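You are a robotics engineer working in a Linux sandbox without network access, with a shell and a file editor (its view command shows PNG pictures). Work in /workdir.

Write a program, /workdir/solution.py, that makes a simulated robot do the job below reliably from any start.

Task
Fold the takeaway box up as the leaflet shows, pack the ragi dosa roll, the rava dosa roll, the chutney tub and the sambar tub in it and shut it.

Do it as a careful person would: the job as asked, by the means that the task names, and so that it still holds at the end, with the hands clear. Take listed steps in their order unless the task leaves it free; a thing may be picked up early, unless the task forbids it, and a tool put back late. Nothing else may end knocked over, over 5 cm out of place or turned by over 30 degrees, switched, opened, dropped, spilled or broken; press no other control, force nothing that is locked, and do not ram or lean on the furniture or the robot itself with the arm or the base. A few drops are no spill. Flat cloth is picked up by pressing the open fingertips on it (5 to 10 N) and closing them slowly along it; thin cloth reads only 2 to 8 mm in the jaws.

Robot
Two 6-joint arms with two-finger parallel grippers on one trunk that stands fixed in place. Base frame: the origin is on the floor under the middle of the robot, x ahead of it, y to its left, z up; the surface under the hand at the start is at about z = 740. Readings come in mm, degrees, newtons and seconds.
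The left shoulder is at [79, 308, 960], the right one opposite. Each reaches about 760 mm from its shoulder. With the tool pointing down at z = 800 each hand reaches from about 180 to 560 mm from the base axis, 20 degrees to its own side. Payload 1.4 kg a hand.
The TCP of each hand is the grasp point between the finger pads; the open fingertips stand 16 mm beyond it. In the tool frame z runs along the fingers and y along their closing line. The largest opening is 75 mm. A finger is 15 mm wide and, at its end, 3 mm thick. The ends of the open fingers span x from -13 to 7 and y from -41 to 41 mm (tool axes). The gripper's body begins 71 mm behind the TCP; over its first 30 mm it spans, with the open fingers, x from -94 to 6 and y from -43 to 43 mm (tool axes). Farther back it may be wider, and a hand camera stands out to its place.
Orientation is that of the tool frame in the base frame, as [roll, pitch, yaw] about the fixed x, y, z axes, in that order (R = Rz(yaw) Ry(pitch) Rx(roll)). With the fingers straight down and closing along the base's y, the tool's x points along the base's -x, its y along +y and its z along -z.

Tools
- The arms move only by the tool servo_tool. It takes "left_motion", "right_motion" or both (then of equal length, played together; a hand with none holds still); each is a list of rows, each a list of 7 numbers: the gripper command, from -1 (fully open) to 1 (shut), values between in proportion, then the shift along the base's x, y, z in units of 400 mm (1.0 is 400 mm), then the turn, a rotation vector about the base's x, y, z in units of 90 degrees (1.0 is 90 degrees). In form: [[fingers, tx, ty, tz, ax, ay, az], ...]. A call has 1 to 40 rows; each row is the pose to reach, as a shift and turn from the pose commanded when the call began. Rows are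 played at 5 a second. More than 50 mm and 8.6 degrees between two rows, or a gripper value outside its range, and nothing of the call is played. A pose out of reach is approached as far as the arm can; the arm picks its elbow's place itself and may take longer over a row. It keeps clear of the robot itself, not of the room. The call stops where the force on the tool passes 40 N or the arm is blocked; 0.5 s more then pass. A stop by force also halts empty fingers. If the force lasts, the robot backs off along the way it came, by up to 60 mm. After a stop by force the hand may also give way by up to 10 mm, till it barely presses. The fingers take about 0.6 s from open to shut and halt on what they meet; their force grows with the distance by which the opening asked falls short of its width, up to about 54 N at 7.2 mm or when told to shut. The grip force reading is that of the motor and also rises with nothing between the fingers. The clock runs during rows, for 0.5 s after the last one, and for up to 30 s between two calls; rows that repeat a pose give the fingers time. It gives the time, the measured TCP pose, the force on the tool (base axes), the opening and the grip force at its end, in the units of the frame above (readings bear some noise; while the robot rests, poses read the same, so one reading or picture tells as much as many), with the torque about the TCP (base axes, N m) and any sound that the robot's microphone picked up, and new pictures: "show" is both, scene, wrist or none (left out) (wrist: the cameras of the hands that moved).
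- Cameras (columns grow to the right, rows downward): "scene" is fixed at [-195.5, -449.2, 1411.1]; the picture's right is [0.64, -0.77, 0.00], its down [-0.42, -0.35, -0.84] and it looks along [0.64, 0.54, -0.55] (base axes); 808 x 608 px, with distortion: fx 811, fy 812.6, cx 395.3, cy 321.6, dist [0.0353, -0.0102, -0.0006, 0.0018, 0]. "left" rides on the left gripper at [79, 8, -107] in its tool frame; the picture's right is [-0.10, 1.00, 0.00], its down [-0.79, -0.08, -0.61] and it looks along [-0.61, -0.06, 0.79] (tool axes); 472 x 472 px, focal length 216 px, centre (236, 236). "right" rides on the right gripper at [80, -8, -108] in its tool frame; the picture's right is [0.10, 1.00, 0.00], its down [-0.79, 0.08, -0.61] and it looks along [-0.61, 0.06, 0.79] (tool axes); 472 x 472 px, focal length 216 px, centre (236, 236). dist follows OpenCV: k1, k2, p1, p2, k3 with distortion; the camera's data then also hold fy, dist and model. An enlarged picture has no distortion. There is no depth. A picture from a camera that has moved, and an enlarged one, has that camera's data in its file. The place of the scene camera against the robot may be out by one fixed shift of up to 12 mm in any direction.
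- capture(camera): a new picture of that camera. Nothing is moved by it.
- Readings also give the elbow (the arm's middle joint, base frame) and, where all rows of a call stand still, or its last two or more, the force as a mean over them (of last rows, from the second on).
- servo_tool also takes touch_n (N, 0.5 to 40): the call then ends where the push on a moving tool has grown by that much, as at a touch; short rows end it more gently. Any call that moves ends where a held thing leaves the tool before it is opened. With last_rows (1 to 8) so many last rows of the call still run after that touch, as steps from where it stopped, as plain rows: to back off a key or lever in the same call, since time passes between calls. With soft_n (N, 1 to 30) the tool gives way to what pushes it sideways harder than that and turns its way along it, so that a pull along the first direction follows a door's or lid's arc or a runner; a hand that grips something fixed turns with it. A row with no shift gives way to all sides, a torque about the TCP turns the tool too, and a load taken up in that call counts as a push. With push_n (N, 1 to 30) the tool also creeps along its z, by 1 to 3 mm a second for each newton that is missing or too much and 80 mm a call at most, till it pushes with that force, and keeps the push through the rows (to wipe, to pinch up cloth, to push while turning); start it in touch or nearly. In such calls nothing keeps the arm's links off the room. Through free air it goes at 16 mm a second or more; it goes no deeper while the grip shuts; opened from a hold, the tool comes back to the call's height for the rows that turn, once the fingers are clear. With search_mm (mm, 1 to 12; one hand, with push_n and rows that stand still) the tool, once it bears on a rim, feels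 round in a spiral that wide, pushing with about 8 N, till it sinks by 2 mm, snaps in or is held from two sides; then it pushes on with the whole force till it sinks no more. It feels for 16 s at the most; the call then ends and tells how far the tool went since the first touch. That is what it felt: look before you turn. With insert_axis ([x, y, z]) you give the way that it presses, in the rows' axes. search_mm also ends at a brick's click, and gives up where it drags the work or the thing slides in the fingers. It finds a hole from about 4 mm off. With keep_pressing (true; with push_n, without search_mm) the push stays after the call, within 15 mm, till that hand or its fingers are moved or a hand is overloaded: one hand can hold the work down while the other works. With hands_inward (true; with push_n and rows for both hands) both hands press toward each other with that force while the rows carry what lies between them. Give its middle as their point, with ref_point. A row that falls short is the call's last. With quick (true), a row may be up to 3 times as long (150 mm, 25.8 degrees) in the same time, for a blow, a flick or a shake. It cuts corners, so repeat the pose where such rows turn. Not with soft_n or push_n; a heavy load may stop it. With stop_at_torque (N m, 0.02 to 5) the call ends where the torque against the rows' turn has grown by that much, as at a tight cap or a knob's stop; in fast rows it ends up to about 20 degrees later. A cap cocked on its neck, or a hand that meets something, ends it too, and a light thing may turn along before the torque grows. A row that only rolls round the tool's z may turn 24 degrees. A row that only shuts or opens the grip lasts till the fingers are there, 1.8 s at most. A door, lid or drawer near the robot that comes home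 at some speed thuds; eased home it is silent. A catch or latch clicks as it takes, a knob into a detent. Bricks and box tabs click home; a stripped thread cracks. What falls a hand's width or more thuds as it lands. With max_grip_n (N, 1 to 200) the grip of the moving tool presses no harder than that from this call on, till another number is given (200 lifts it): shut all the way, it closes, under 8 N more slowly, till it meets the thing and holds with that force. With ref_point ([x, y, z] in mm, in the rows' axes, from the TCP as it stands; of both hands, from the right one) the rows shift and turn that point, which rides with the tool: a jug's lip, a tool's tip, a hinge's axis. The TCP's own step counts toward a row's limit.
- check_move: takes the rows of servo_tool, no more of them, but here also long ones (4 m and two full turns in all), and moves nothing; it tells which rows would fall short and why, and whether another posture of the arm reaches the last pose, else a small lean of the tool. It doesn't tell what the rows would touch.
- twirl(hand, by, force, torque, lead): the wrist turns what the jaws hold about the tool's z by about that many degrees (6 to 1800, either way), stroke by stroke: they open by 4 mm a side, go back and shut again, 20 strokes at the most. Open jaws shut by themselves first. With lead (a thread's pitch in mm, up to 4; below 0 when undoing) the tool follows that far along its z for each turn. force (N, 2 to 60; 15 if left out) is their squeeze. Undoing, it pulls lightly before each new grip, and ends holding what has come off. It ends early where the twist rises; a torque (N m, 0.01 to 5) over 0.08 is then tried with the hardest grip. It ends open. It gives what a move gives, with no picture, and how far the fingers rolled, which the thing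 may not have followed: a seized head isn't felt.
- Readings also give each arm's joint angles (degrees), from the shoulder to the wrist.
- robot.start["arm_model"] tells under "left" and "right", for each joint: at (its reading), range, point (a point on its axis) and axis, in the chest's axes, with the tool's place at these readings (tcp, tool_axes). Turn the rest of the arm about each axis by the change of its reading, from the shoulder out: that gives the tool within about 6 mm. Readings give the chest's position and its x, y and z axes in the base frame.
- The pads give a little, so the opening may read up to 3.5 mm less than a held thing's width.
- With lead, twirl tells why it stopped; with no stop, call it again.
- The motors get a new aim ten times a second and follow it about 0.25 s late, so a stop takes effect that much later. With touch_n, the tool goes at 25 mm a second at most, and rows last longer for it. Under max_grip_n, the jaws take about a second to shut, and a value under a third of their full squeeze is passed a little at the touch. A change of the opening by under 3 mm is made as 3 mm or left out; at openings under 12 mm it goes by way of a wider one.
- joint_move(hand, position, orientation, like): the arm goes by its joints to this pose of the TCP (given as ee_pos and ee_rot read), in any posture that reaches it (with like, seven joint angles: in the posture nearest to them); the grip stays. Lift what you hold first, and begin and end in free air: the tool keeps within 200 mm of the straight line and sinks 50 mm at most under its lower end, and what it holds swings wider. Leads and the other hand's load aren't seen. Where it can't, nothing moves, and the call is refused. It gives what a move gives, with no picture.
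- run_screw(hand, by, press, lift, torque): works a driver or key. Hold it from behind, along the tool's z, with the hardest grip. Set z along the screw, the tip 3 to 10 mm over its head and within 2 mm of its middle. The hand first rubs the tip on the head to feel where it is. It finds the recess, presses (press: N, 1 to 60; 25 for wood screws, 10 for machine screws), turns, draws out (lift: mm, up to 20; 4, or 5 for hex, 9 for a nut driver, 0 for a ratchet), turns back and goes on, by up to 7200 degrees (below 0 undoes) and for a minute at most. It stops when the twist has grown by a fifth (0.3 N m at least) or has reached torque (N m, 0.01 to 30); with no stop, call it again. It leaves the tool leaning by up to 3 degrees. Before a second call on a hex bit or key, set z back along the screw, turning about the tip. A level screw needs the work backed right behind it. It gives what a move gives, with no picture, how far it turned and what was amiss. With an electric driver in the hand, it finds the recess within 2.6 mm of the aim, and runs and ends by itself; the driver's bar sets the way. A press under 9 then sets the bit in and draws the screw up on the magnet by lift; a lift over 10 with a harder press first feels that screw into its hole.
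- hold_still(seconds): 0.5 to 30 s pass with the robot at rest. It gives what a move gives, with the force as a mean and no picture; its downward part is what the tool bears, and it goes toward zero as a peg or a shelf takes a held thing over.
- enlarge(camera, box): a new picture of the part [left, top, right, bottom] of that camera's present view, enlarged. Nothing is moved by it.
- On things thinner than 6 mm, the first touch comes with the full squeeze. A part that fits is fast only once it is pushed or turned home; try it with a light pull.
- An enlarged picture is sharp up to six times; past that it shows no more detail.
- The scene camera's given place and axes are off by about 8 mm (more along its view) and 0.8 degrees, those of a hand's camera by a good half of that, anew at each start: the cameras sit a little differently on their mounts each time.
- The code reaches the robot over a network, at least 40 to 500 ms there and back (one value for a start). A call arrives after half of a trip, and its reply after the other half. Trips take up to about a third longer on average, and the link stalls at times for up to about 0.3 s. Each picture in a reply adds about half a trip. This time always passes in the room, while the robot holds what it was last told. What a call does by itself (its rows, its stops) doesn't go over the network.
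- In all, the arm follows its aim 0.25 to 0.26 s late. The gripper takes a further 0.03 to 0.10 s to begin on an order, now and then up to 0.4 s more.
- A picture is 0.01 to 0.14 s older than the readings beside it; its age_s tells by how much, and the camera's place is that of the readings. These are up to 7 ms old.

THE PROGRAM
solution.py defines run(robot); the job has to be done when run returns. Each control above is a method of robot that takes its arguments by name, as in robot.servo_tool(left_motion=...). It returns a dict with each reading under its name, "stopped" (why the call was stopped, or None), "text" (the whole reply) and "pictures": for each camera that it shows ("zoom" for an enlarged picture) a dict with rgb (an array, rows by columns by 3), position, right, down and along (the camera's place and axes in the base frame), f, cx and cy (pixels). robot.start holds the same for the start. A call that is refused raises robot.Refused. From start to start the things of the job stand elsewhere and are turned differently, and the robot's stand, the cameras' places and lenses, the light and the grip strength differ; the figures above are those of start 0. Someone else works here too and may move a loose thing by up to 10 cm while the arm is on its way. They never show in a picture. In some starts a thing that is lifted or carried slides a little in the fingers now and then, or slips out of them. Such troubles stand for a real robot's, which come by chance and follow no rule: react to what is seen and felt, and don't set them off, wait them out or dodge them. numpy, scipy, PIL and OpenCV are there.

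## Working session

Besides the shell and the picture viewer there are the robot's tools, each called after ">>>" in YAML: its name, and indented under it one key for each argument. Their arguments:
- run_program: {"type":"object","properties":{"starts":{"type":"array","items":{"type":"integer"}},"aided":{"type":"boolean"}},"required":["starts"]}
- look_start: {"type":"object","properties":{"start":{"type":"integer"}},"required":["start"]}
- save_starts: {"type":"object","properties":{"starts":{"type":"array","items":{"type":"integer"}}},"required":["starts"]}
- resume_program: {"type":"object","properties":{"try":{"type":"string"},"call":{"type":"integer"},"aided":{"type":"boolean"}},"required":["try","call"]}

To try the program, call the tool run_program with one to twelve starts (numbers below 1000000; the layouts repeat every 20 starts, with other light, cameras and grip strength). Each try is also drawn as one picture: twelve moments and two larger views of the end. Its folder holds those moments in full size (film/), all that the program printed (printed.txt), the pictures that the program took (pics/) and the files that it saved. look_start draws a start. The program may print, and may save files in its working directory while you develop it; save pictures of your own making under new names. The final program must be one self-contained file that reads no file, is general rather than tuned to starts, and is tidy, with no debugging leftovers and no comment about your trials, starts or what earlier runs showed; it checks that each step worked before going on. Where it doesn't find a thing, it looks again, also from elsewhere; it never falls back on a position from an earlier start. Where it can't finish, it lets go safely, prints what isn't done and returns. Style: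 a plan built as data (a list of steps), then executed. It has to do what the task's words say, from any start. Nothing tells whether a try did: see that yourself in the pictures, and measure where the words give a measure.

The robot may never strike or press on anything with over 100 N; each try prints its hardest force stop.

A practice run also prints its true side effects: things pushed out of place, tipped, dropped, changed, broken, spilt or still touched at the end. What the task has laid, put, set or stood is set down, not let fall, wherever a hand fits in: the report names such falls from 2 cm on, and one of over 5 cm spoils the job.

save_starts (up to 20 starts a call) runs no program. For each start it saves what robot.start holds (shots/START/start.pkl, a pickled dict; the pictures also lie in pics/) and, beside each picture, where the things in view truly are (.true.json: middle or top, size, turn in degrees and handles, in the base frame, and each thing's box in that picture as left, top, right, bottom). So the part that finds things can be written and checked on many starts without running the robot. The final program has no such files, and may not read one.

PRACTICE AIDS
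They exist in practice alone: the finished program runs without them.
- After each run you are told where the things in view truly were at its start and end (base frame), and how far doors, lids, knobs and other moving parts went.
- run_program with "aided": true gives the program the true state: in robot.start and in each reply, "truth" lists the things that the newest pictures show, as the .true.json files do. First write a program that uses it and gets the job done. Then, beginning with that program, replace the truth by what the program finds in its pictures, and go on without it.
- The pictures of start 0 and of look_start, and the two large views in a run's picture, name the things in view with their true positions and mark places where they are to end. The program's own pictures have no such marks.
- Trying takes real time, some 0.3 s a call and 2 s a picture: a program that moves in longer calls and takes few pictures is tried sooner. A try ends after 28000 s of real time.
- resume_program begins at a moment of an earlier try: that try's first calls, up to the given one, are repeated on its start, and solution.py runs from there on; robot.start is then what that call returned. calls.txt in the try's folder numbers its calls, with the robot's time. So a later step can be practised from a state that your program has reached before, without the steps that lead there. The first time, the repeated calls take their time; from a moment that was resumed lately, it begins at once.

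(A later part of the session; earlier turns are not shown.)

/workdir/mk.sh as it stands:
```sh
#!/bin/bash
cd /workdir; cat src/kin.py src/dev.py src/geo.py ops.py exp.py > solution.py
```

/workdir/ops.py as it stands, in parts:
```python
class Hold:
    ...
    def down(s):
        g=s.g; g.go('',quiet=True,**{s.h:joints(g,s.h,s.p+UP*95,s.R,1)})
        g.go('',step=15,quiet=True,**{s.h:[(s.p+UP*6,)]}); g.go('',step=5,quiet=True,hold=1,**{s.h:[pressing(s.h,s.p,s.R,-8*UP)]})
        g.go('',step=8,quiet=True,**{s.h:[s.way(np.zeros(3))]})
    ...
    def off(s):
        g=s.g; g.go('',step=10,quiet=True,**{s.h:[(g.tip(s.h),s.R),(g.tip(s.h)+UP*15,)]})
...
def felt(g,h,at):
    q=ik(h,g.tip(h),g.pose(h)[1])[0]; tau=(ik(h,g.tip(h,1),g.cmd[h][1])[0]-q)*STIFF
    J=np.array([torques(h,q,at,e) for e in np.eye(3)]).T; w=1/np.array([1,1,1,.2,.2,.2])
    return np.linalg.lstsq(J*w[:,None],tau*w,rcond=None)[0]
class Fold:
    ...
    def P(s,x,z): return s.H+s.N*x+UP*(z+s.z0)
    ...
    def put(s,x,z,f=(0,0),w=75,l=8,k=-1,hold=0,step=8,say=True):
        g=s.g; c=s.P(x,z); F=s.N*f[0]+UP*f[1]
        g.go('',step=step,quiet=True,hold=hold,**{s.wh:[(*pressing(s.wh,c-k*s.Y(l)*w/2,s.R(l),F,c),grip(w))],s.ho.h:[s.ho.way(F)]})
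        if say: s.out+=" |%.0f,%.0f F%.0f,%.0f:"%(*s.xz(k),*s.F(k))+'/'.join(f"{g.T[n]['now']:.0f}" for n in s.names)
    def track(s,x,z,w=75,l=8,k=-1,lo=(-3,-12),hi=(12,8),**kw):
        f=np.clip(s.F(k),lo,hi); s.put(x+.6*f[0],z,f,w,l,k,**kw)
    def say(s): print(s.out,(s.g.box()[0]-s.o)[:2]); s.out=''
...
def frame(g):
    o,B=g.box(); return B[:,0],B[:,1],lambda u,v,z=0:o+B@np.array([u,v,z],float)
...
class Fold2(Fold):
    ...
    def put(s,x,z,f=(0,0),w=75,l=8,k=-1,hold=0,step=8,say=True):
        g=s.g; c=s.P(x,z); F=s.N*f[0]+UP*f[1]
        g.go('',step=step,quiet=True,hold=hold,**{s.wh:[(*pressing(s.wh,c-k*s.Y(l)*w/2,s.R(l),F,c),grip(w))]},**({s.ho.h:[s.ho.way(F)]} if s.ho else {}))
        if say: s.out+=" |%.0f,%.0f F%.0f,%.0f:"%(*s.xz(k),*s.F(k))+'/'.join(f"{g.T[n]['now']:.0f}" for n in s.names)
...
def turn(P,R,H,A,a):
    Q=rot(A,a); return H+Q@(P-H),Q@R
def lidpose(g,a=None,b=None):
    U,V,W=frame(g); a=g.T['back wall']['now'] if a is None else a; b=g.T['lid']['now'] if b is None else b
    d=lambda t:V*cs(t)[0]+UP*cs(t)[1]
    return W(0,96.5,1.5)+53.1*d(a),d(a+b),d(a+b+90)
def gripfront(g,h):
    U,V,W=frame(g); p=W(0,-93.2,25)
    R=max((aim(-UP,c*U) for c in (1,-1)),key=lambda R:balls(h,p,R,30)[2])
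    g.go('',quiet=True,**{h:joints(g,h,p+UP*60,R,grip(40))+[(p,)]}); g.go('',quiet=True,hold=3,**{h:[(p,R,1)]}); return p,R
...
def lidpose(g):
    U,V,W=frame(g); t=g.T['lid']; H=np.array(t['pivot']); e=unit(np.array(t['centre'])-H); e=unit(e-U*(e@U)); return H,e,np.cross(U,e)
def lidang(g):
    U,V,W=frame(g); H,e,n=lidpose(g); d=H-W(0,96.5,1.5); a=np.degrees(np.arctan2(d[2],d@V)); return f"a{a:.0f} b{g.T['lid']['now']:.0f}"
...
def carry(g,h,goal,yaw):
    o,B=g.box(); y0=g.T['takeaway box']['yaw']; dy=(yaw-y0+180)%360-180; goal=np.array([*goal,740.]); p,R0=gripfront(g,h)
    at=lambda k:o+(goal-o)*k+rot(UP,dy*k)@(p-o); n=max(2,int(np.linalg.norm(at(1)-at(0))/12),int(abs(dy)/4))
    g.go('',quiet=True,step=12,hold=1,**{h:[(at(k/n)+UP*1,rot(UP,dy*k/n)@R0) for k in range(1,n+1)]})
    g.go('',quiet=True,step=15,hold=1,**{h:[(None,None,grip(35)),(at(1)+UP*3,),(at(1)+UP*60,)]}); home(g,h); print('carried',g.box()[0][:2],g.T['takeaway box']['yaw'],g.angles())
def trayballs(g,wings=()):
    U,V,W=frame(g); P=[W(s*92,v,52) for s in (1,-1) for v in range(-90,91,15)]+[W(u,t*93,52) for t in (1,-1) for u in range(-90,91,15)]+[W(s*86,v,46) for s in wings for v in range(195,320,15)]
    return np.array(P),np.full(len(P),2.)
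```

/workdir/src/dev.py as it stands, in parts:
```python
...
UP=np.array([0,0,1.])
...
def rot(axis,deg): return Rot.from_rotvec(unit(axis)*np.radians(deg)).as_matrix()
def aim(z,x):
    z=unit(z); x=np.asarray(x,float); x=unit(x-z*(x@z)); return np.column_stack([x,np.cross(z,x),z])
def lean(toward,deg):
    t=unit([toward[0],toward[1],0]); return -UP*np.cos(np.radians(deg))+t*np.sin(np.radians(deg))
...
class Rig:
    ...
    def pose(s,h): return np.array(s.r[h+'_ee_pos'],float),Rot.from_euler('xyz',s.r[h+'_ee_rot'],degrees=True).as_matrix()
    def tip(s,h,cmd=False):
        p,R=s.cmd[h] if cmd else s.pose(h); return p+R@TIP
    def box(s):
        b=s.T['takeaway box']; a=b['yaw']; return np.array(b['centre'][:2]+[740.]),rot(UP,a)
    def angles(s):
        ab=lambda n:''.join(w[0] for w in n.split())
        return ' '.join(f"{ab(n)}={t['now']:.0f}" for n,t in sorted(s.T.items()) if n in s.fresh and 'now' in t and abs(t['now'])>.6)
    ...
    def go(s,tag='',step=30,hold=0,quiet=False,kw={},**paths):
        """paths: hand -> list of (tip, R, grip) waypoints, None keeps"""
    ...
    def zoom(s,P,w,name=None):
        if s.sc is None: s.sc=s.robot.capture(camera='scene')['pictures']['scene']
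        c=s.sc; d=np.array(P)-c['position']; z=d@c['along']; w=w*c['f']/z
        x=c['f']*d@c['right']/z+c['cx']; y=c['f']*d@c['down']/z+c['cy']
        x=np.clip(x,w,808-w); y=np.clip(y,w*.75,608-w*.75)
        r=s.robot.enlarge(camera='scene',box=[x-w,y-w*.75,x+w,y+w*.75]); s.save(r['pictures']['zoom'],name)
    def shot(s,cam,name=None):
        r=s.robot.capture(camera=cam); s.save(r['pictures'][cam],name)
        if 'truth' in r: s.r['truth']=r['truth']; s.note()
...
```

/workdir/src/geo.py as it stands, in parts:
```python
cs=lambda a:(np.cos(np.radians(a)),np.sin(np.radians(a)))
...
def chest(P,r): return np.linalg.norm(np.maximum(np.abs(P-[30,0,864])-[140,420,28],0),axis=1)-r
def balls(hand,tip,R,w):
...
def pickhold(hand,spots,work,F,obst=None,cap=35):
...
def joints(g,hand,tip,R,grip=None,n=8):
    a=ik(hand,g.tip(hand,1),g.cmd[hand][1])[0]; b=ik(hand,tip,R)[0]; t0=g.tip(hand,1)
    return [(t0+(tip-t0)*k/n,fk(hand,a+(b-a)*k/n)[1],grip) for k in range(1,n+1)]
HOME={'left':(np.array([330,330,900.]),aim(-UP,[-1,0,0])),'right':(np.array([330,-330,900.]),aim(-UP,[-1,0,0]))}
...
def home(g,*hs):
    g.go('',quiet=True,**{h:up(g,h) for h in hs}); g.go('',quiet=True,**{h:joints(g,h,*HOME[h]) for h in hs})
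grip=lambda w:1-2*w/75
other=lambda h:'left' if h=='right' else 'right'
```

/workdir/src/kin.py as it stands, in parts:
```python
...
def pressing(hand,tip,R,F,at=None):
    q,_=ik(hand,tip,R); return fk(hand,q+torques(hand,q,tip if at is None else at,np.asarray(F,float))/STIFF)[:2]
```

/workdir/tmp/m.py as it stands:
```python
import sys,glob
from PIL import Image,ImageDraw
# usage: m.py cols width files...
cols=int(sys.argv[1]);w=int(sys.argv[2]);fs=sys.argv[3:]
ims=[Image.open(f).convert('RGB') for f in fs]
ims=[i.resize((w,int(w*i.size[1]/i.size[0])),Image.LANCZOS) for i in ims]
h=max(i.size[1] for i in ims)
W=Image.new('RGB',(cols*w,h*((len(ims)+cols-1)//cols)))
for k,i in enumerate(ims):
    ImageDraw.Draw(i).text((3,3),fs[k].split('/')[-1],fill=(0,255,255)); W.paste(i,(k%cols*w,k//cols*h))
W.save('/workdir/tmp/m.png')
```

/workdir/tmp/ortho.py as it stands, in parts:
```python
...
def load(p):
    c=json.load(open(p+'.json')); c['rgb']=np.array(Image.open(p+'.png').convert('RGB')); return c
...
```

>>> resume_program:
  try: "045_start5"
  call: 248
  aided: true

```text
start 5: the program ran to its end; ended at 801 s after 131 calls; force stops 17, the hardest at 48 N; side effects: none; picture: runs/048_start5/film.png
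truly, at the start (base frame, mm): takeaway box middle [407.0, 28.0, 741.0], turned 161.0 degrees; ragi dosa roll middle [550.0, -489.0, 756.0], turned -71.0 degrees; takeaway box inside top [406.0, 26.0, 743.0], turned 161.0 degrees; rava dosa roll middle [568.0, -547.0, 756.0], turned -74.0 degrees; chutney tub middle [325.0, 354.0, 754.0], turned 168.0 degrees; sambar tub middle [636.0, 238.0, 754.0], turned 30.0 degrees; takeaway box lid middle [328.0, -200.0, 741.0], turned to 0.0 degrees (shut 90.0, open 0.0); takeaway box lid flap middle [290.0, -308.0, 741.0], turned to 0.0 degrees (shut 90.0, open 0.0); takeaway box left lid wing middle [428.0, -239.0, 741.0], turned to 0.0 degrees (shut 90.0, open 0.0); takeaway box right lid wing middle [224.0, -168.0, 741.0], turned to 0.0 degrees (shut 90.0, open 0.0); takeaway box back wall middle [366.0, -89.0, 741.0], turned to -0.0 degrees (shut 90.0, open 0.0); takeaway box left back ear middle [478.0, -127.0, 742.0], turned to 0.0 degrees (shut 90.0, open 0.0); takeaway box right back ear middle [255.0, -50.0, 742.0], turned to 0.0 degrees (shut 90.0, open 0.0); takeaway box right front ear middle [335.0, 182.0, 741.0], turned to 0.0 degrees (shut 90.0, open 0.0); takeaway box left side middle [518.0, -11.0, 741.0], turned to -0.0 degrees (shut 90.0, open 0.0); takeaway box right side middle [295.0, 66.0, 741.0], turned to -0.0 degrees (shut 90.0, open 0.0)
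truly, at the end (base frame, mm): takeaway box middle [349.0, 98.0, 742.0], turned 180.0 degrees; ragi dosa roll middle [550.0, -489.0, 756.0], turned -71.0 degrees; takeaway box inside top [349.0, 96.0, 743.0], turned 180.0 degrees; rava dosa roll middle [568.0, -547.0, 756.0], turned -74.0 degrees; chutney tub middle [325.0, 354.0, 754.0], turned 168.0 degrees; sambar tub middle [636.0, 238.0, 754.0], turned 30.0 degrees; takeaway box wall top middle [350.0, 191.0, 795.0], turned to 87.0 degrees (shut 90.0, open 0.0); takeaway box lid flap middle [347.0, -257.0, 742.0], turned to 0.2 degrees (shut 90.0, open 0.0); takeaway box front wall middle [350.0, 195.0, 768.0], turned to 89.5 degrees (shut 90.0, open 0.0); takeaway box lid middle [347.0, -143.0, 741.0], turned to 0.0 degrees (shut 90.0, open 0.0); takeaway box left lid wing middle [445.0, -148.0, 760.0], turned to 61.2 degrees (shut 90.0, open 0.0); takeaway box right lid wing middle [240.0, -146.0, 742.0], turned to 0.6 degrees (shut 90.0, open 0.0); takeaway box right side middle [258.0, 99.0, 768.0], turned to 89.0 degrees (shut 90.0, open 0.0); takeaway box left side middle [441.0, 97.0, 768.0], turned to 89.0 degrees (shut 90.0, open 0.0); steel dosa platter middle [559.0, -518.0, 744.0], turned -73.0 degrees; takeaway box back wall middle [348.0, -25.0, 742.0], turned to -0.0 degrees (shut 90.0, open 0.0)
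truly, parts that move: takeaway box lid turns from 90 (shut) to 0 (open) degrees: 0 at the start, 0 to 0.1 on the way, 0 at the end; takeaway box lid flap turns from 90 (shut) to 0 (open) degrees: 0 at the start, 0 to 0.9 on the way, 0.2 at the end; takeaway box left lid wing turns from 90 (shut) to 0 (open) degrees: 0 at the start, 0 to 93.4 on the way, 61.2 at the end; takeaway box right lid wing turns from 90 (shut) to 0 (open) degrees: 0 at the start, 0 to 12.4 on the way, 0.6 at the end; takeaway box back wall turns from 90 (shut) to 0 (open) degrees: -0 at the start, -0.3 to -0 on the way, -0 at the end; takeaway box left back ear turns from 90 (shut) to 0 (open) degrees: 0 at the start, 0 to 82.3 on the way, 82 at the end; takeaway box right back ear turns from 90 (shut) to 0 (open) degrees: 0 at the start, 0 to 85.1 on the way, 84.8 at the end; takeaway box right front ear turns from 90 (shut) to 0 (open) degrees: 0 at the start, 0 to 0 on the way, 0 at the end
t hand): the arm was blocked (hand on the other arm); the c
  !!  693 stopped in row 3 (left hand): the arm was blocked (hand on the other arm); the c
 |30,30 F0,0:0 |35,27 F5,-15:0 |32,25 F0,0:0 |31,22 F0,0:0 |30,21 F0,0:0 [-30.  -7.]
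  !!  695  left (row 5: the arm would meet the other arm; short by 7.0 mm an
  !!  699 stopped in row 2 (left hand): the force on the tool passed its limit at 42 N (th
rest fw=90 lbe=82 llw=61 ls=89 lf=1 rbe=85 rs=89 wt=87 [-31.  -5.]
margin 75
  !!  724 stopped in row 5 (left hand): the force on the tool passed its limit at 41 N (th
  !!  730 stopped in row 5 (left hand): the force on the tool passed its limit at 43 N (th
  !!  734 stopped in row 2 (left hand): the force on the tool passed its limit at 46 N (th
  !!  737 stopped in row 2 (left hand): the force on the tool passed its limit at 43 N (th
  !!  743 stopped in row 4 (left hand): the force on the tool passed its limit at 43 N (th right(row 3: the arm would meet the other arm; short by 8.0 mm an
 |-44,-0 F3,-1:0 |-46,-1 F0,0:0 |-42,-1 F12,-1:0 |-46,3 F0,0:1 |-4,12 F-2,2:0 |40,19 F-2,2:0 |54,22 F0,0:0 [-2. -4.]
  !!  749 stopped in row 14 (left hand): the force on the tool passed its limit at 41 N (t
  !!  753 stopped in row 4 (left hand): the force on the tool passed its limit at 44 N (th
  !!  758 stopped in row 3 (left hand): the force on the tool passed its limit at 40 N (th right(row 3: the arm would meet the other arm; short by 7.0 mm an
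  !!  762 stopped in row 2 (left hand): the force on the tool passed its limit at 46 N (th
  !!  766 stopped in row 2 (left hand): the force on the tool passed its limit at 44 N (th
 |-39,3 F0,0:0 |-5,4 F1,-1:0 |37,12 F-0,1:0 |37,14 F0,0:0 |-19,28 F-1,1:0 |-10,32 F0,0:0 |2,34 F-0,1:0 |8,34 F0,0:0 |18,30 F0,-3:0 [ -4. -10.]
  !!  770 stopped in row 2 (left hand): the force on the tool passed its limit at 48 N (th
  !!  774 stopped in row 2 (left hand): the force on the tool passed its limit at 45 N (th
  !!  778 stopped in row 2 (left hand): the force on the tool passed its limit at 48 N (th
 |31,27 F0,0:0 |40,22 F1,-2:0 |40,18 F0,0:0 |44,12 F0,-3:0 |43,11 F0,0:0 [ -5. -13.]
  !!  782 stopped in row 2 (left hand): the force on the tool passed its limit at 45 N (th
  !!  786 stopped in row 2 (left hand): the force on the tool passed its limit at 46 N (th
  !!  790 stopped in row 3 (left hand): the force on the tool passed its limit at 47 N (th
rest fw=90 llw=61 ls=89 rbe=85 rs=89 wt=87 [ -6. -12.]
fw=90 llw=61 ls=89 rs=89 wt=87
```

```bash
cd /workdir && head -c 2600 runs/048_start5/printed.txt; python3 -c "
import pickle,numpy as np
L=pickle.load(open('runs/048_start5/log.pkl','rb'))
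for tag,cmd,r in L[8:36:2]: print(r['t'],r['left_ee_pos'],r['left_ee_rot'],r['left_wrist_force'],r['left_joint angles'],np.round(cmd['left'][0]))
"
```

```text
carried [384. 118.] 180.0 fw=90 lbe=82 ls=89 rbe=85 rs=89 wt=87
margin 25
 |-53,1 F4,-2:0 |-46,0 F6,-4:0 |-39,-2 F12,-2:0 |-40,1 F14,6:0 |-40,6 F14,7:6 |-39,12 F14,8:14 |14,19 F2,2:1 [1. 0.]
 |-44,1 F5,1:1 |-41,-0 F13,3:1 |-41,7 F15,7:8 |-39,15 F15,9:19 |-30,31 F14,4:43 |3,35 F9,3:93 |46,38 F0,1:62 |15,34 F-0,1:62 |19,29 F-0,2:62 [1. 0.]
 |40,27 F0,1:62 |46,21 F-0,1:62 |48,15 F0,-1:62 |48,11 F0,-2:62 |49,9 F0,-1:62 [1. 0.]
rest fw=90 lbe=82 llw=62 ls=89 rbe=85 rs=89 wt=87 [2. 1.]
margin 13
hold left (3, 30, 240, 180, 2)
 |-49,0 F4,-3:0 |-48,1 F8,-5:0 |-46,1 F13,-5:0 |-45,5 F13,-1:5 |-44,11 F13,2:12 |3,23 F1,4:0 |58,31 F-1,1:0 [-3. -2.]
  !!  665  right(row 2: the arm would meet the other arm; short by 3.0 mm an
 |-47,1 F6,2:0 |-45,3 F13,-1:2 |-8,14 F4,0:0 |49,29 F1,-2:0 |-20,29 F-0,3:0 |-11,36 F-0,3:0 |2,37 F-0,3:0 |12,35 F-0,1:0 |20,30 F0,0:0 [-30.  -6.]
  !!  687 stopped in row 2 (left hand): the arm was blocked (hand on something outside); t
  !!  689  left (row 3: the arm would meet the other arm; short by 4.0 mm an
  !!  690 stopped in row 3 (right hand): the arm was blocked (hand on the other arm); the 
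  !!  692 stopped in row 4 (left hand): the arm was blocked (hand on the other arm); the c
  !!  693 stopped in row 3 (left hand): the arm was blocked (hand on the other arm); the c
 |30,30 F0,0:0 |35,27 F5,-15:0 |32,25 F0,0:0 |31,22 F0,0:0 |30,21 F0,0:0 [-30.  -7.]
  !!  695  left (row 5: the arm would meet the other arm; short by 7.0 mm an
  !!  699 stopped in row 2 (left hand): the force on the tool passed its limit at 42 N (th
rest fw=90 lbe=82 llw=61 ls=89 lf=1 rbe=85 rs=89 wt=87 [-31.  -5.]
margin 75
  !!  724 stopped in row 5 (left hand): the force on the tool passed its limit at 41 N (th
  !!  730 stopped in row 5 (left hand): the force on the tool passed its limit at 43 N (th
  !!  734 stopped in row 2 (left hand): the force on the tool passed its limit at 46 N (th
  !!  737 stopped in row 2 (left hand): the force on the tool passed its limit at 43 N (th
  !!  743 stopped in row 4 (left hand): the force on the tool passed its limit at 43 N (th right(row 3: the arm would meet the other arm; short by 8.0 mm an
 |-44,-0 F3,-1:0 |-46,-1 F0,0:0 |-42,-1 F12,-1:0 |-46,3 F0,0:1 |-4,12 F-2,2:0 |40,19 F-2,2:0 |54,22 F0,0:0 [-2. -4.]
  !!  749 stopped in row 14 (left hand): the force on the tool passed its limit at 41 N (t
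  !!  753 stopped in row 4 (left hand): the force on the tool passed its limit at 44 N (th
  !!  758 stopped in row 3 (left hand): the force on the tool passed its limit at 40 N (th right(row 3: the arm would meet the other arm; sho568.4 [366.2, -99.5, 764.1] [150.2, -0.1, 59.9] [-1.1, 0.5, 4.2] [61.8, 49.3, 0.0, 93.0, 11.8, 105.3, -61.8] [365. -98. 762.]
572.5 [361.5, -95.5, 755.8] [151.3, -0.9, 60.1] [-4.5, 1.4, 26.1] [62.2, 50.2, 0.0, 93.2, 12.2, 105.5, -61.4] [330. -72. 723.]
578.7 [360.5, -94.8, 754.4] [150.3, -0.6, 60.2] [-1.4, 0.8, 25.7] [62.3, 49.9, 0.0, 94.8, 9.9, 105.9, -61.3] [327. -69. 719.]
582.4 [360.6, -93.6, 752.2] [149.7, -0.8, 60.3] [-5.3, 0.8, 26.5] [62.4, 49.9, 0.0, 95.6, 8.6, 106.5, -61.3] [330. -68. 719.]
585.6 [363.3, -93.7, 754.2] [149.3, -0.4, 60.5] [-11.3, 1.5, 28.7] [62.1, 49.7, 0.0, 95.7, 8.2, 106.3, -61.4] [347. -70. 726.]
588.1 [364.7, -95.4, 756.0] [149.7, -0.4, 60.4] [-12.6, 2.3, 27.7] [61.9, 49.8, 0.0, 94.7, 9.4, 105.9, -61.5] [349. -72. 728.]
590.3 [365.3, -95.4, 756.1] [149.6, -0.3, 60.4] [-11.7, 0.3, 27.6] [61.9, 49.8, 0.0, 94.6, 9.3, 105.9, -61.5] [350. -72. 729.]
594.5 [360.8, -93.5, 751.1] [150.3, -0.3, 60.2] [-4.3, -0.6, 26.9] [62.1, 50.0, 0.0, 95.5, 8.9, 105.6, -61.4] [327. -68. 717.]
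598.1 [361.7, -92.9, 751.0] [149.5, -0.7, 60.4] [-7.1, 1.0, 28.4] [62.2, 50.0, 0.0, 95.9, 8.0, 106.4, -61.4] [333. -68. 718.]
601.3 [365.1, -94.6, 753.9] [149.6, -0.5, 60.4] [-12.1, 1.4, 28.1] [61.9, 50.0, 0.0, 95.0, 8.7, 106.0, -61.6] [350. -70. 726.]
604.0 [364.8, -94.8, 754.3] [150.0, -0.4, 60.3] [-11.6, 1.0, 27.1] [61.8, 50.0, 0.0, 94.6, 9.5, 105.7, -61.6] [347. -71. 725.]
606.6 [363.6, -93.7, 753.1] [150.3, -0.5, 60.2] [-8.8, 0.8, 27.2] [61.9, 50.1, 0.0, 94.7, 9.7, 105.6, -61.6] [344. -71. 724.]
609.6 [360.9, -93.6, 750.9] [150.1, -0.3, 60.1] [-3.6, 1.0, 26.6] [62.1, 50.0, 0.0, 95.7, 8.5, 105.7, -61.5] [327. -67. 716.]
612.2 [361.1, -93.5, 750.8] [150.0, -0.6, 60.1] [-4.6, 1.5, 28.0] [62.2, 50.1, 0.0, 95.6, 8.6, 106.0, -61.5] [329. -67. 716.]
```

View /workdir/runs/048_start5/film.png

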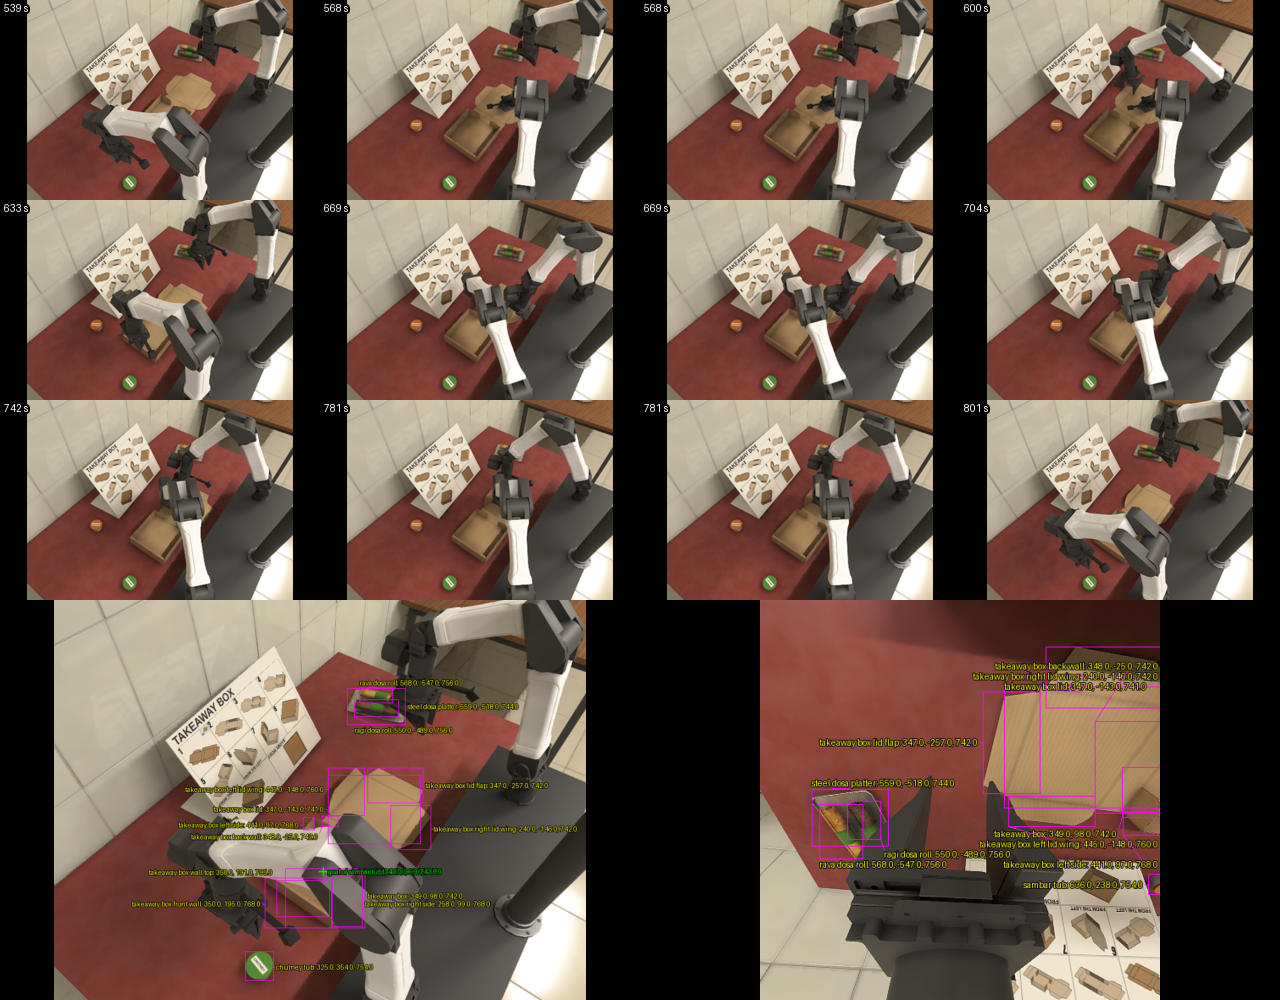

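```bash
cd /workdir
grep -n "OUT" tmp/lay2.py | head -3 | cut -c1-900
cat >> ops.py <<'EOF'
def hook(g,wh,H,N,L,name,T,spots,obst,edge,slide):
    """T: horizontal pointing direction of the tool; slide: from where the tip comes in"""
    U,V,W=frame(g); hh=other(wh); r=L-11
    A=max((np.cross(T,UP)*c for c in (1,-1)),key=lambda A:balls(wh,H-N*r+UP*8,aim(lean(T,55),A),0)[2])
    Rl=lambda l:aim(lean(T,l),A); P=lambda x,z:H+N*x+UP*z
    way=[]
    for a,l in ((25,55),(40,53),(55,50),(70,47),(85,44),(100,41),(115,38),(130,35),(145,35),(158,35),(168,35),(168,35)):
        d=-N*cs(a)[0]+UP*cs(a)[1]; n=N*cs(a)[1]+UP*cs(a)[0]; R=Rl(l)
        S=np.array([[x,y,-z] for x,y,z in ((7,3,0),(7,-3,0),(-8,3,0),(-8,-3,0),(7,8,22),(7,-8,22),(-20,8,22),(-20,-8,22))])@R.T
        if edge: S=S[:4] if a>50 else S
        c=S[np.argmax(S@n)]; c=c-np.cross(N,UP)*(c@np.cross(N,UP))
        way.append((a,H+UP*1.5+d*r-n*1.5-c,R,n))
    wk=[balls(wh,*pressing(wh,p,R,n*13),0) for a,p,R,n in way[::2]]+[balls(wh,p,R,0) for a,p,R,n in way[::2]]; out=f'{name} m{min(b[2] for b in wk):.0f}'
    p0=P(-r+(8 if edge else 0),5); R=Rl(55)
    g.go('',quiet=True,**{wh:joints(g,wh,p0+slide+UP*60,R,1)+[(p0+slide+UP*15,),(p0+slide,)]})
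    p,R0=gripfront(g,hh); g.go('',quiet=True,hold=1,**{hh:[turn(p,R0,W(0,-98),U,6)]})
    g.go('',quiet=True,step=15,**{wh:[(p0,)]})
    g.go('',quiet=True,hold=1,**{hh:[turn(p,R0,W(0,-98),U,2),(None,None,grip(35)),(p+UP*5,R0),(p+UP*70,)]})
    o=g.box()[0]; ho=Hold(g,hh,*pickhold(hh,spots,wk,-18*UP-N*6,obst),18); ho.down()
    for a,p,R,n in way:
        f=felt(g,wh,g.tip(wh)); F=n*np.clip(f@n,8,16 if a<160 else 20)
        g.go('',quiet=True,step=10,**{wh:[pressing(wh,p+.5*F*[1,1,.5],R,F)],hh:[ho.way(F)]}); t=g.tip(wh)-H
        out+=f" |{a}: {t@N:.0f},{t[2]:.0f} F{felt(g,wh,g.tip(wh))@n:.0f}:{g.T[name]['now']:.0f}"
    g.shot(hh)
    for (a,p,R,n),F in zip(way[-3:3:-1],(8,6,4,2,0,0)): g.go('',quiet=True,step=10,**{wh:[pressing(wh,p,R,n*F)],hh:[ho.way(n*F)]})
    g.go('',quiet=True,step=12,**{wh:[(p-N*12,R),(p-N*12+UP*60,)]})
    ho.off(); home(g,wh,hh); print(out,'rest',g.angles(),(g.box()[0]-o)[:2])
EOF
cat > exp.py <<'EOF'
def run(robot):
    g=Rig(robot); g.shot('right'); carry(g,'left',(400,120),180)
    U,V,W=frame(g); hook(g,'right',W(-87,292),U,46,'left lid wing',-V,[W(a,b,2) for a,b in ((0,250),(0,235),(12,235),(0,220))],trayballs(g),False,V*45)
    U,V,W=frame(g); hook(g,'right',W(87,292),-U,46,'right lid wing',-V,[W(a,b,2) for a,b in ((0,250),(0,235),(-12,235),(0,220))],trayballs(g,(-1,)),False,V*45)
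    U,V,W=frame(g); hook(g,'right',W(0,332.8),-V,44,'lid flap',-V,[W(a,b,2) for a,b in ((0,230),(0,215),(0,200))],trayballs(g,(1,-1)),True,V*40)
    g.shot('right'); print(g.angles())
EOF
./mk.sh
```

```text
10:OUT=np.array([(-89,-210),(89,-210),(93,-153),(143,-153),(145,153),(92,153),(133,204),(133,307),(82,333),(70,377),(-70,377),(-82,333),(-133,307),(-133,204),(-92,153),(-145,153),(-143,-153),(-93,-153)],float)
21:    poly(T['takeaway box'],OUT,(255,255,0))
```

>>> resume_program:
  try: "045_start5"
  call: 248
  aided: true

```text
start 5: the program ran to its end; ended at 739 s after 107 calls; force stops 3, the hardest at 40 N; side effects: none; picture: runs/049_start5/film.png
truly, at the start (base frame, mm): takeaway box middle [407.0, 28.0, 741.0], turned 161.0 degrees; ragi dosa roll middle [550.0, -489.0, 756.0], turned -71.0 degrees; takeaway box inside top [406.0, 26.0, 743.0], turned 161.0 degrees; rava dosa roll middle [568.0, -547.0, 756.0], turned -74.0 degrees; chutney tub middle [325.0, 354.0, 754.0], turned 168.0 degrees; sambar tub middle [636.0, 238.0, 754.0], turned 30.0 degrees; takeaway box lid middle [328.0, -200.0, 741.0], turned to 0.0 degrees (shut 90.0, open 0.0); takeaway box lid flap middle [290.0, -308.0, 741.0], turned to 0.0 degrees (shut 90.0, open 0.0); takeaway box left lid wing middle [428.0, -239.0, 741.0], turned to 0.0 degrees (shut 90.0, open 0.0); takeaway box right lid wing middle [224.0, -168.0, 741.0], turned to 0.0 degrees (shut 90.0, open 0.0); takeaway box back wall middle [366.0, -89.0, 741.0], turned to -0.0 degrees (shut 90.0, open 0.0); takeaway box left back ear middle [478.0, -127.0, 742.0], turned to 0.0 degrees (shut 90.0, open 0.0); takeaway box right back ear middle [255.0, -50.0, 742.0], turned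 to 0.0 degrees (shut 90.0, open 0.0); takeaway box right front ear middle [335.0, 182.0, 741.0], turned to 0.0 degrees (shut 90.0, open 0.0); takeaway box left side middle [518.0, -11.0, 741.0], turned to -0.0 degrees (shut 90.0, open 0.0); takeaway box right side middle [295.0, 66.0, 741.0], turned to -0.0 degrees (shut 90.0, open 0.0)
truly, at the end (base frame, mm): takeaway box middle [406.0, 155.0, 741.0], turned 177.0 degrees; ragi dosa roll middle [550.0, -489.0, 756.0], turned -71.0 degrees; rava dosa roll middle [568.0, -547.0, 756.0], turned -74.0 degrees; chutney tub middle [325.0, 354.0, 754.0], turned 168.0 degrees; sambar tub middle [636.0, 238.0, 754.0], turned 30.0 degrees; takeaway box wall top middle [411.0, 248.0, 795.0], turned to 84.2 degrees (shut 90.0, open 0.0); takeaway box front wall middle [411.0, 251.0, 768.0], turned to 89.5 degrees (shut 90.0, open 0.0); takeaway box lid flap middle [388.0, -196.0, 753.0], turned to 32.8 degrees (shut 90.0, open 0.0); takeaway box right side middle [314.0, 159.0, 768.0], turned to 89.0 degrees (shut 90.0, open 0.0); takeaway box left side middle [498.0, 150.0, 768.0], turned to 89.0 degrees (shut 90.0, open 0.0); takeaway box right lid wing middle [286.0, -84.0, 742.0], turned to 0.2 degrees (shut 90.0, open 0.0); takeaway box lid middle [394.0, -86.0, 741.0], turned to -0.0 degrees (shut 90.0, open 0.0); takeaway box left lid wing middle [501.0, -95.0, 742.0], turned to 0.9 degrees (shut 90.0, open 0.0); takeaway box left back ear middle [464.0, 54.0, 769.0], turned to 82.0 degrees (shut 90.0, open 0.0); steel dosa platter middle [559.0, -518.0, 744.0], turned -73.0 degrees; takeaway box back wall middle [400.0, 32.0, 741.0], turned to 0.0 degrees (shut 90.0, open 0.0)
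truly, parts that move: takeaway box lid turns from 90 (shut) to 0 (open) degrees: 0 at the start, -2.3 to 1.5 on the way, -0 at the end; takeaway box lid flap turns from 90 (shut) to 0 (open) degrees: 0 at the start, 0 to 71.5 on the way, 32.8 at the end; takeaway box left lid wing turns from 90 (shut) to 0 (open) degrees: 0 at the start, 0 to 0.9 on the way, 0.9 at the end; takeaway box right lid wing turns from 90 (shut) to 0 (open) degrees: 0 at the start, 0 to 10 on the way, 0.2 at the end; takeaway box back wall turns from 90 (shut) to 0 (open) degrees: -0 at the start, -3.2 to 1.3 on the way, 0 at the end; takeaway box left back ear turns from 90 (shut) to 0 (open) degrees: 0 at the start, 0 to 82.3 on the way, 82 at the end; takeaway box right back ear turns from 90 (shut) to 0 (open) degrees: 0 at the start, 0 to 85.1 on the way, 84.7 at the end; takeaway box right front ear turns from 90 (shut) to 0 (open) degrees: 0 at the start, 0 to 0 on the way, 0 at the end
carried [399. 119.] 179.0 fw=90 lbe=82 ls=89 rbe=85 rs=89 wt=87
  !!  571 stopped in row 3 (right hand): the force on the tool passed its limit at 40 N (t
left lid wing m28 |25: -31,14 F-1:0 |40: -20,18 F-1:0 |55: -8,20 F-1:0 |70: 4,19 F-1:0 |85: 16,17 F-1:0 |100: 25,35 F-0:0 |115: 35,30 F-1:0 |130: 39,22 F-0:0 |145: 39,12 F-1:0 |158: 38,6 F2:0 |168: 38,5 F7:0 |168: 38,5 F7:0 rest lbe=82 ls=89 rbe=85 rs=89 [0. 0.]
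  !!  631 stopped in row 4 (right hand): the force on the tool passed its limit at 40 N (t
  !!  646  right(row 2: the arm would meet the robot's body; short by 3.0 mm
  !!  647 stopped in row 2 (right hand): the force on the tool passed its limit at 40 N (t
right lid wing m-14 |25: -37,4 F0:9 |40: -37,5 F0:3 |55: -35,6 F4:10 |70: -33,6 F11:10 |85: 6,12 F2:0 |100: 17,23 F-1:0 |115: 25,17 F-0:0 |130: 41,25 F1:0 |145: 41,16 F0:0 |158: 37,8 F1:0 |168: 37,6 F8:0 |168: 37,6 F9:0 rest lbe=82 llw=1 ls=89 rbe=85 rs=89 [5. 5.]
lid flap m50 |25: -20,5 F3:14 |40: -19,5 F10:14 |55: 2,48 F3:72 |70: 4,45 F-1:33 |85: 12,43 F-2:33 |100: 19,39 F-2:33 |115: 25,33 F-3:33 |130: 28,25 F-2:33 |145: 34,19 F-0:33 |158: 32,10 F1:33 |168: 32,6 F5:33 |168: 32,6 F6:33 rest lbe=82 llw=1 ls=89 lf=33 rbe=85 rs=89 [-1.  4.]
lbe=82 llw=1 ls=89 lf=33 rbe=85 rs=89
```

```bash
cd /workdir && python3 -c "
import pickle,numpy as np
np.set_printoptions(precision=0,suppress=True)
L=pickle.load(open('runs/049_start5/log.pkl','rb'))
for tag,cmd,r in L[5:19]:
    T={t['name'].replace('takeaway box ',''):t for t in r['truth']}
    print(r['t'],'R',r['right_ee_pos'],np.array(r['right_ee_rot']),np.array(r['right_wrist_force']),cmd['right'][0],'L',np.array(r['left_ee_pos']),T.get('takeaway box',{}).get('centre'),T.get('left lid wing',{}).get('centre'),(r['stopped'] or '')[:30])
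"; ls runs/049_start5/v*; python3 tmp/m.py 3 472 runs/049_start5/v0[1-3]*.png
```

```text
558.9 R [326.2, -345.7, 895.1] [-174.   -2. -179.] [ 0. -0. -0.] [ 326. -346.  895.] L [331. 329. 916.] [399.0, 119.0, 742.0] [505.0, -127.0, 742.0] 
563.7 R [514.9, -235.3, 755.2] [125.  -0. 179.] [-7.  1.  2.] [ 515. -233.  754.] L [331. 329. 916.] [399.0, 119.0, 742.0] [505.0, -127.0, 742.0] 
566.7 R [514.9, -235.3, 755.2] [125.  -0. 179.] [-5.  1.  2.] [ 515. -233.  754.] L [401. 210. 782.] [399.0, 119.0, 742.0] [505.0, -127.0, 742.0] 
568.6 R [515.0, -235.3, 755.2] [125.  -0. 179.] [-5.  1.  2.] [ 515. -233.  754.] L [400. 211. 781.] [399.0, 118.0, 742.0] [503.0, -128.0, 742.0] 
569.9 R [515.0, -235.3, 755.2] [125.  -0. 179.] [-4.  1.  1.] [ 515. -233.  754.] L [400. 216. 781.] [400.0, 121.0, 750.0] [505.0, -125.0, 763.0] 
571.5 R [514.8, -220.3, 756.3] [124.   0. 178.] [ 8. -2. -5.] [ 516. -188.  754.] L [400. 217. 781.] [400.0, 122.0, 750.0] [505.0, -124.0, 761.0] stopped in row 3 (right hand):
574.0 R [515.5, -221.2, 756.2] [125.  -0. 179.] [ 2. -1. -1.] [ 515. -220.  756.] L [400. 212. 850.] [401.0, 123.0, 741.0] [506.0, -123.0, 742.0] 
578.9 R [515.4, -221.3, 756.2] [125.  -0. 179.] [ 3. -0.  0.] [ 515. -220.  756.] L [ 386. -127.  851.] [401.0, 123.0, 741.0] [506.0, -123.0, 742.0] 
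581.0 R [515.4, -221.3, 756.2] [125.  -0. 179.] [1. 0. 1.] [ 515. -220.  756.] L [ 387. -128.  766.] [401.0, 123.0, 741.0] [506.0, -123.0, 742.0] 
583.1 R [515.4, -221.3, 756.2] [125.  -0. 179.] [ 1. -1. -1.] [ 515. -220.  756.] L [ 386. -127.  762.] [401.0, 123.0, 742.0] [506.0, -123.0, 742.0] 
584.7 R [515.4, -221.3, 756.2] [125.  -0. 179.] [ 2. -0. -1.] [ 515. -220.  756.] L [ 383. -125.  759.] [401.0, 123.0, 742.0] [506.0, -123.0, 742.0] 
586.6 R [512.4, -183.2, 762.4] [122.  -4. 179.] [ 4. -0. -1.] [ 512. -180.  764.] L [ 383. -124.  759.] [401.0, 123.0, 742.0] [506.0, -123.0, 741.0] 
587.9 R [501.4, -181.8, 767.3] [124.  -6. 178.] [ 6. -1. -2.] [ 502. -180.  769.] L [ 385. -125.  760.] [401.0, 123.0, 742.0] [506.0, -123.0, 741.0] 
589.3 R [489.7, -183.0, 769.5] [128.  -6. 179.] [ 9. -2. -4.] [ 490. -181.  771.] L [ 386. -125.  761.] [401.0, 123.0, 742.0] [506.0, -123.0, 741.0] 
runs/049_start5/v01_.png
runs/049_start5/v02_.png
runs/049_start5/v03_.png
runs/049_start5/v04_.png
runs/049_start5/v05_.png
```

View /workdir/tmp/m.png

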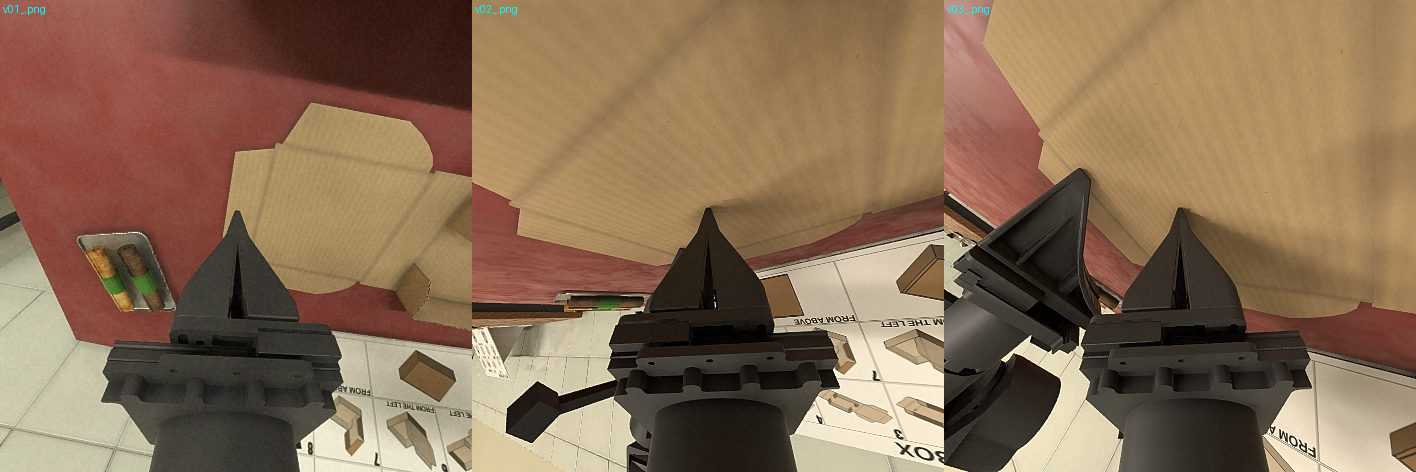

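```bash
cd /workdir
cat >> ops.py <<'EOF'
def back2(g,wh):
    U,V,W=frame(g); hh=other(wh); p,R=gripfront(g,hh); H=W(0,-98,0)
    f=Fold2(g,wh,W(0,96.5),-V,('lid',),((-300,5,55,0,0),(-160,160,55,0,2),(0,225,55,0,3),(0,50,40,0,10)))
    g.go('',quiet=True,**{wh:joints(g,wh,f.P(-305,60),f.R(55),1)}); f.put(-305,12,w=0,l=55,step=15,say=False)
    g.go('',quiet=True,hold=1,**{hh:[turn(p,R,H,U,8)]})
    f.put(-250,14,w=0,l=55,step=15,say=False); f.put(-235,45,w=0,l=55,step=15,say=False)
    g.go('',quiet=True,hold=1,**{hh:[(p,R),pressing(hh,p,R,-8*UP)]})
    for a in (20,35,50,65,80): f.put(-215*cs(a)[0]-2,215*cs(a)[1],(2,0),w=0,l=55,step=25); f.out+=' '+lidang(g)
    for x,z in ((-100,170),(-135,110),(-115,55)): f.put(x,z,w=0,l=55,step=25,say=False)
    f.say()
    for x,z in ((-85,48),(-68,48),(-52,50),(-36,52),(-20,52),(-8,50),(0,48),(2,48)): f.track(x,z,0,50,lo=(0,-3),hi=(14,5)); f.out+=f" {lidang(g)} t{g.T['takeaway box']['tilt']}"
    f.say()
    for x,z in ((-15,48),(-35,44),(-70,44),(-130,60),(-160,120)): f.put(x,z,w=0,l=50,step=15,say=False)
    home(g,wh); print('rest',lidang(g),g.angles()); return p,R
def swing(g,h,goal,yaw):
    o,B=g.box(); y0=g.T['takeaway box']['yaw']; dy=(yaw-y0+180)%360-180; goal=np.array([*goal,740.]); p,R0=g.tip(h),g.pose(h)[1]
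    at=lambda k:o+(goal-o)*k+rot(UP,dy*k)@(p-o); n=max(2,int(np.linalg.norm(at(1)-at(0))/12),int(abs(dy)/4))
    print('swing',[round(balls(h,at(k),rot(UP,dy*k)@R0,9)[2]) for k in (0,.3,.6,1)])
    g.go('',quiet=True,step=20,hold=1,**{h:[(at(k/n)+UP*1,rot(UP,dy*k/n)@R0) for k in range(1,n+1)]}); print('swung',g.box()[0][:2],g.T['takeaway box']['yaw'],lidang(g))
def gripfront(g,h,c=None,u=0):
    U,V,W=frame(g); p=W(u,-93.2,25)
    R=max((aim(-UP,c*U) for c in ((1,-1) if c is None else (c,))),key=lambda R:min(balls(h,p,R,30)[2],balls(h,np.array([257,0,765.]),rot(UP,270-g.T['takeaway box']['yaw'])@R,30)[2]))
    g.go('',quiet=True,**{h:joints(g,h,p+UP*60,R,grip(40))+[(p,)]}); g.go('',quiet=True,hold=3,**{h:[(p,R,1)]}); return p,R
def letgo(g,h):
    p,R=g.tip(h),g.pose(h)[1]; g.go('',quiet=True,hold=1,**{h:[(p,R,grip(35)),(p+UP*2,),(p+UP*70,)]}); home(g,h)
def wing2(g,wh,s,goal=155,r=32,dep=143,psi=30):
    U,V,W=frame(g); H,e,n=lidpose(g); name=('right' if s>0 else 'left')+' lid wing'; H=H+s*87*U+e*dep
    D=lambda c:s*U*cs(c)[0]+n*cs(c)[1]
    ways=[(H+D(c)*r,aim(-e*cs(psi)[0]-D(c)*cs(psi)[1],D(c)),1) for c in [*range(0,goal,10),goal]]
    print([round(balls(wh,p,R,3)[2]) for p,R,_ in ways[::2]]); p0,R0,_=ways[0]
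    g.go('',quiet=True,**{wh:joints(g,wh,p0-R0[:,2]*70,R0,grip(60))+[(p0,R0)]}); g.go('',quiet=True,hold=3,**{wh:[ways[0]]}); out=f"w{g.r[wh+'_width']:.0f}"
    for i in range(0,len(ways),3):
        g.go('',quiet=True,step=12,**{wh:ways[i:i+3]}); out+=f" {g.T[name]['now']:.0f}({lidang(g)} y{g.T['takeaway box']['yaw']:.0f} w{g.r[wh+'_width']:.0f} f{g.T['lid flap']['now']:.0f})"
    g.zoom(H,200)
    g.go('',quiet=True,**{wh:ways[:9:-1]}); p,R,_=ways[10]
    g.go('',quiet=True,step=12,hold=2,**{wh:[(p,R,grip(35)),(p-R[:,2]*5,),(p-R[:,2]*70,)]}); g.go('',quiet=True,**{wh:joints(g,wh,*HOME[wh])}); print(out,'rest',g.angles(),lidang(g))
EOF
cat > exp.py <<'EOF'
def run(robot):
    g=Rig(robot); g.shot('right'); back2(g,'right'); swing(g,'left',(350,0),270); g.zoom(g.box()[0]+UP*100,250)
    wing2(g,'right',1)
EOF
./mk.sh
```

```text
(no output)
```

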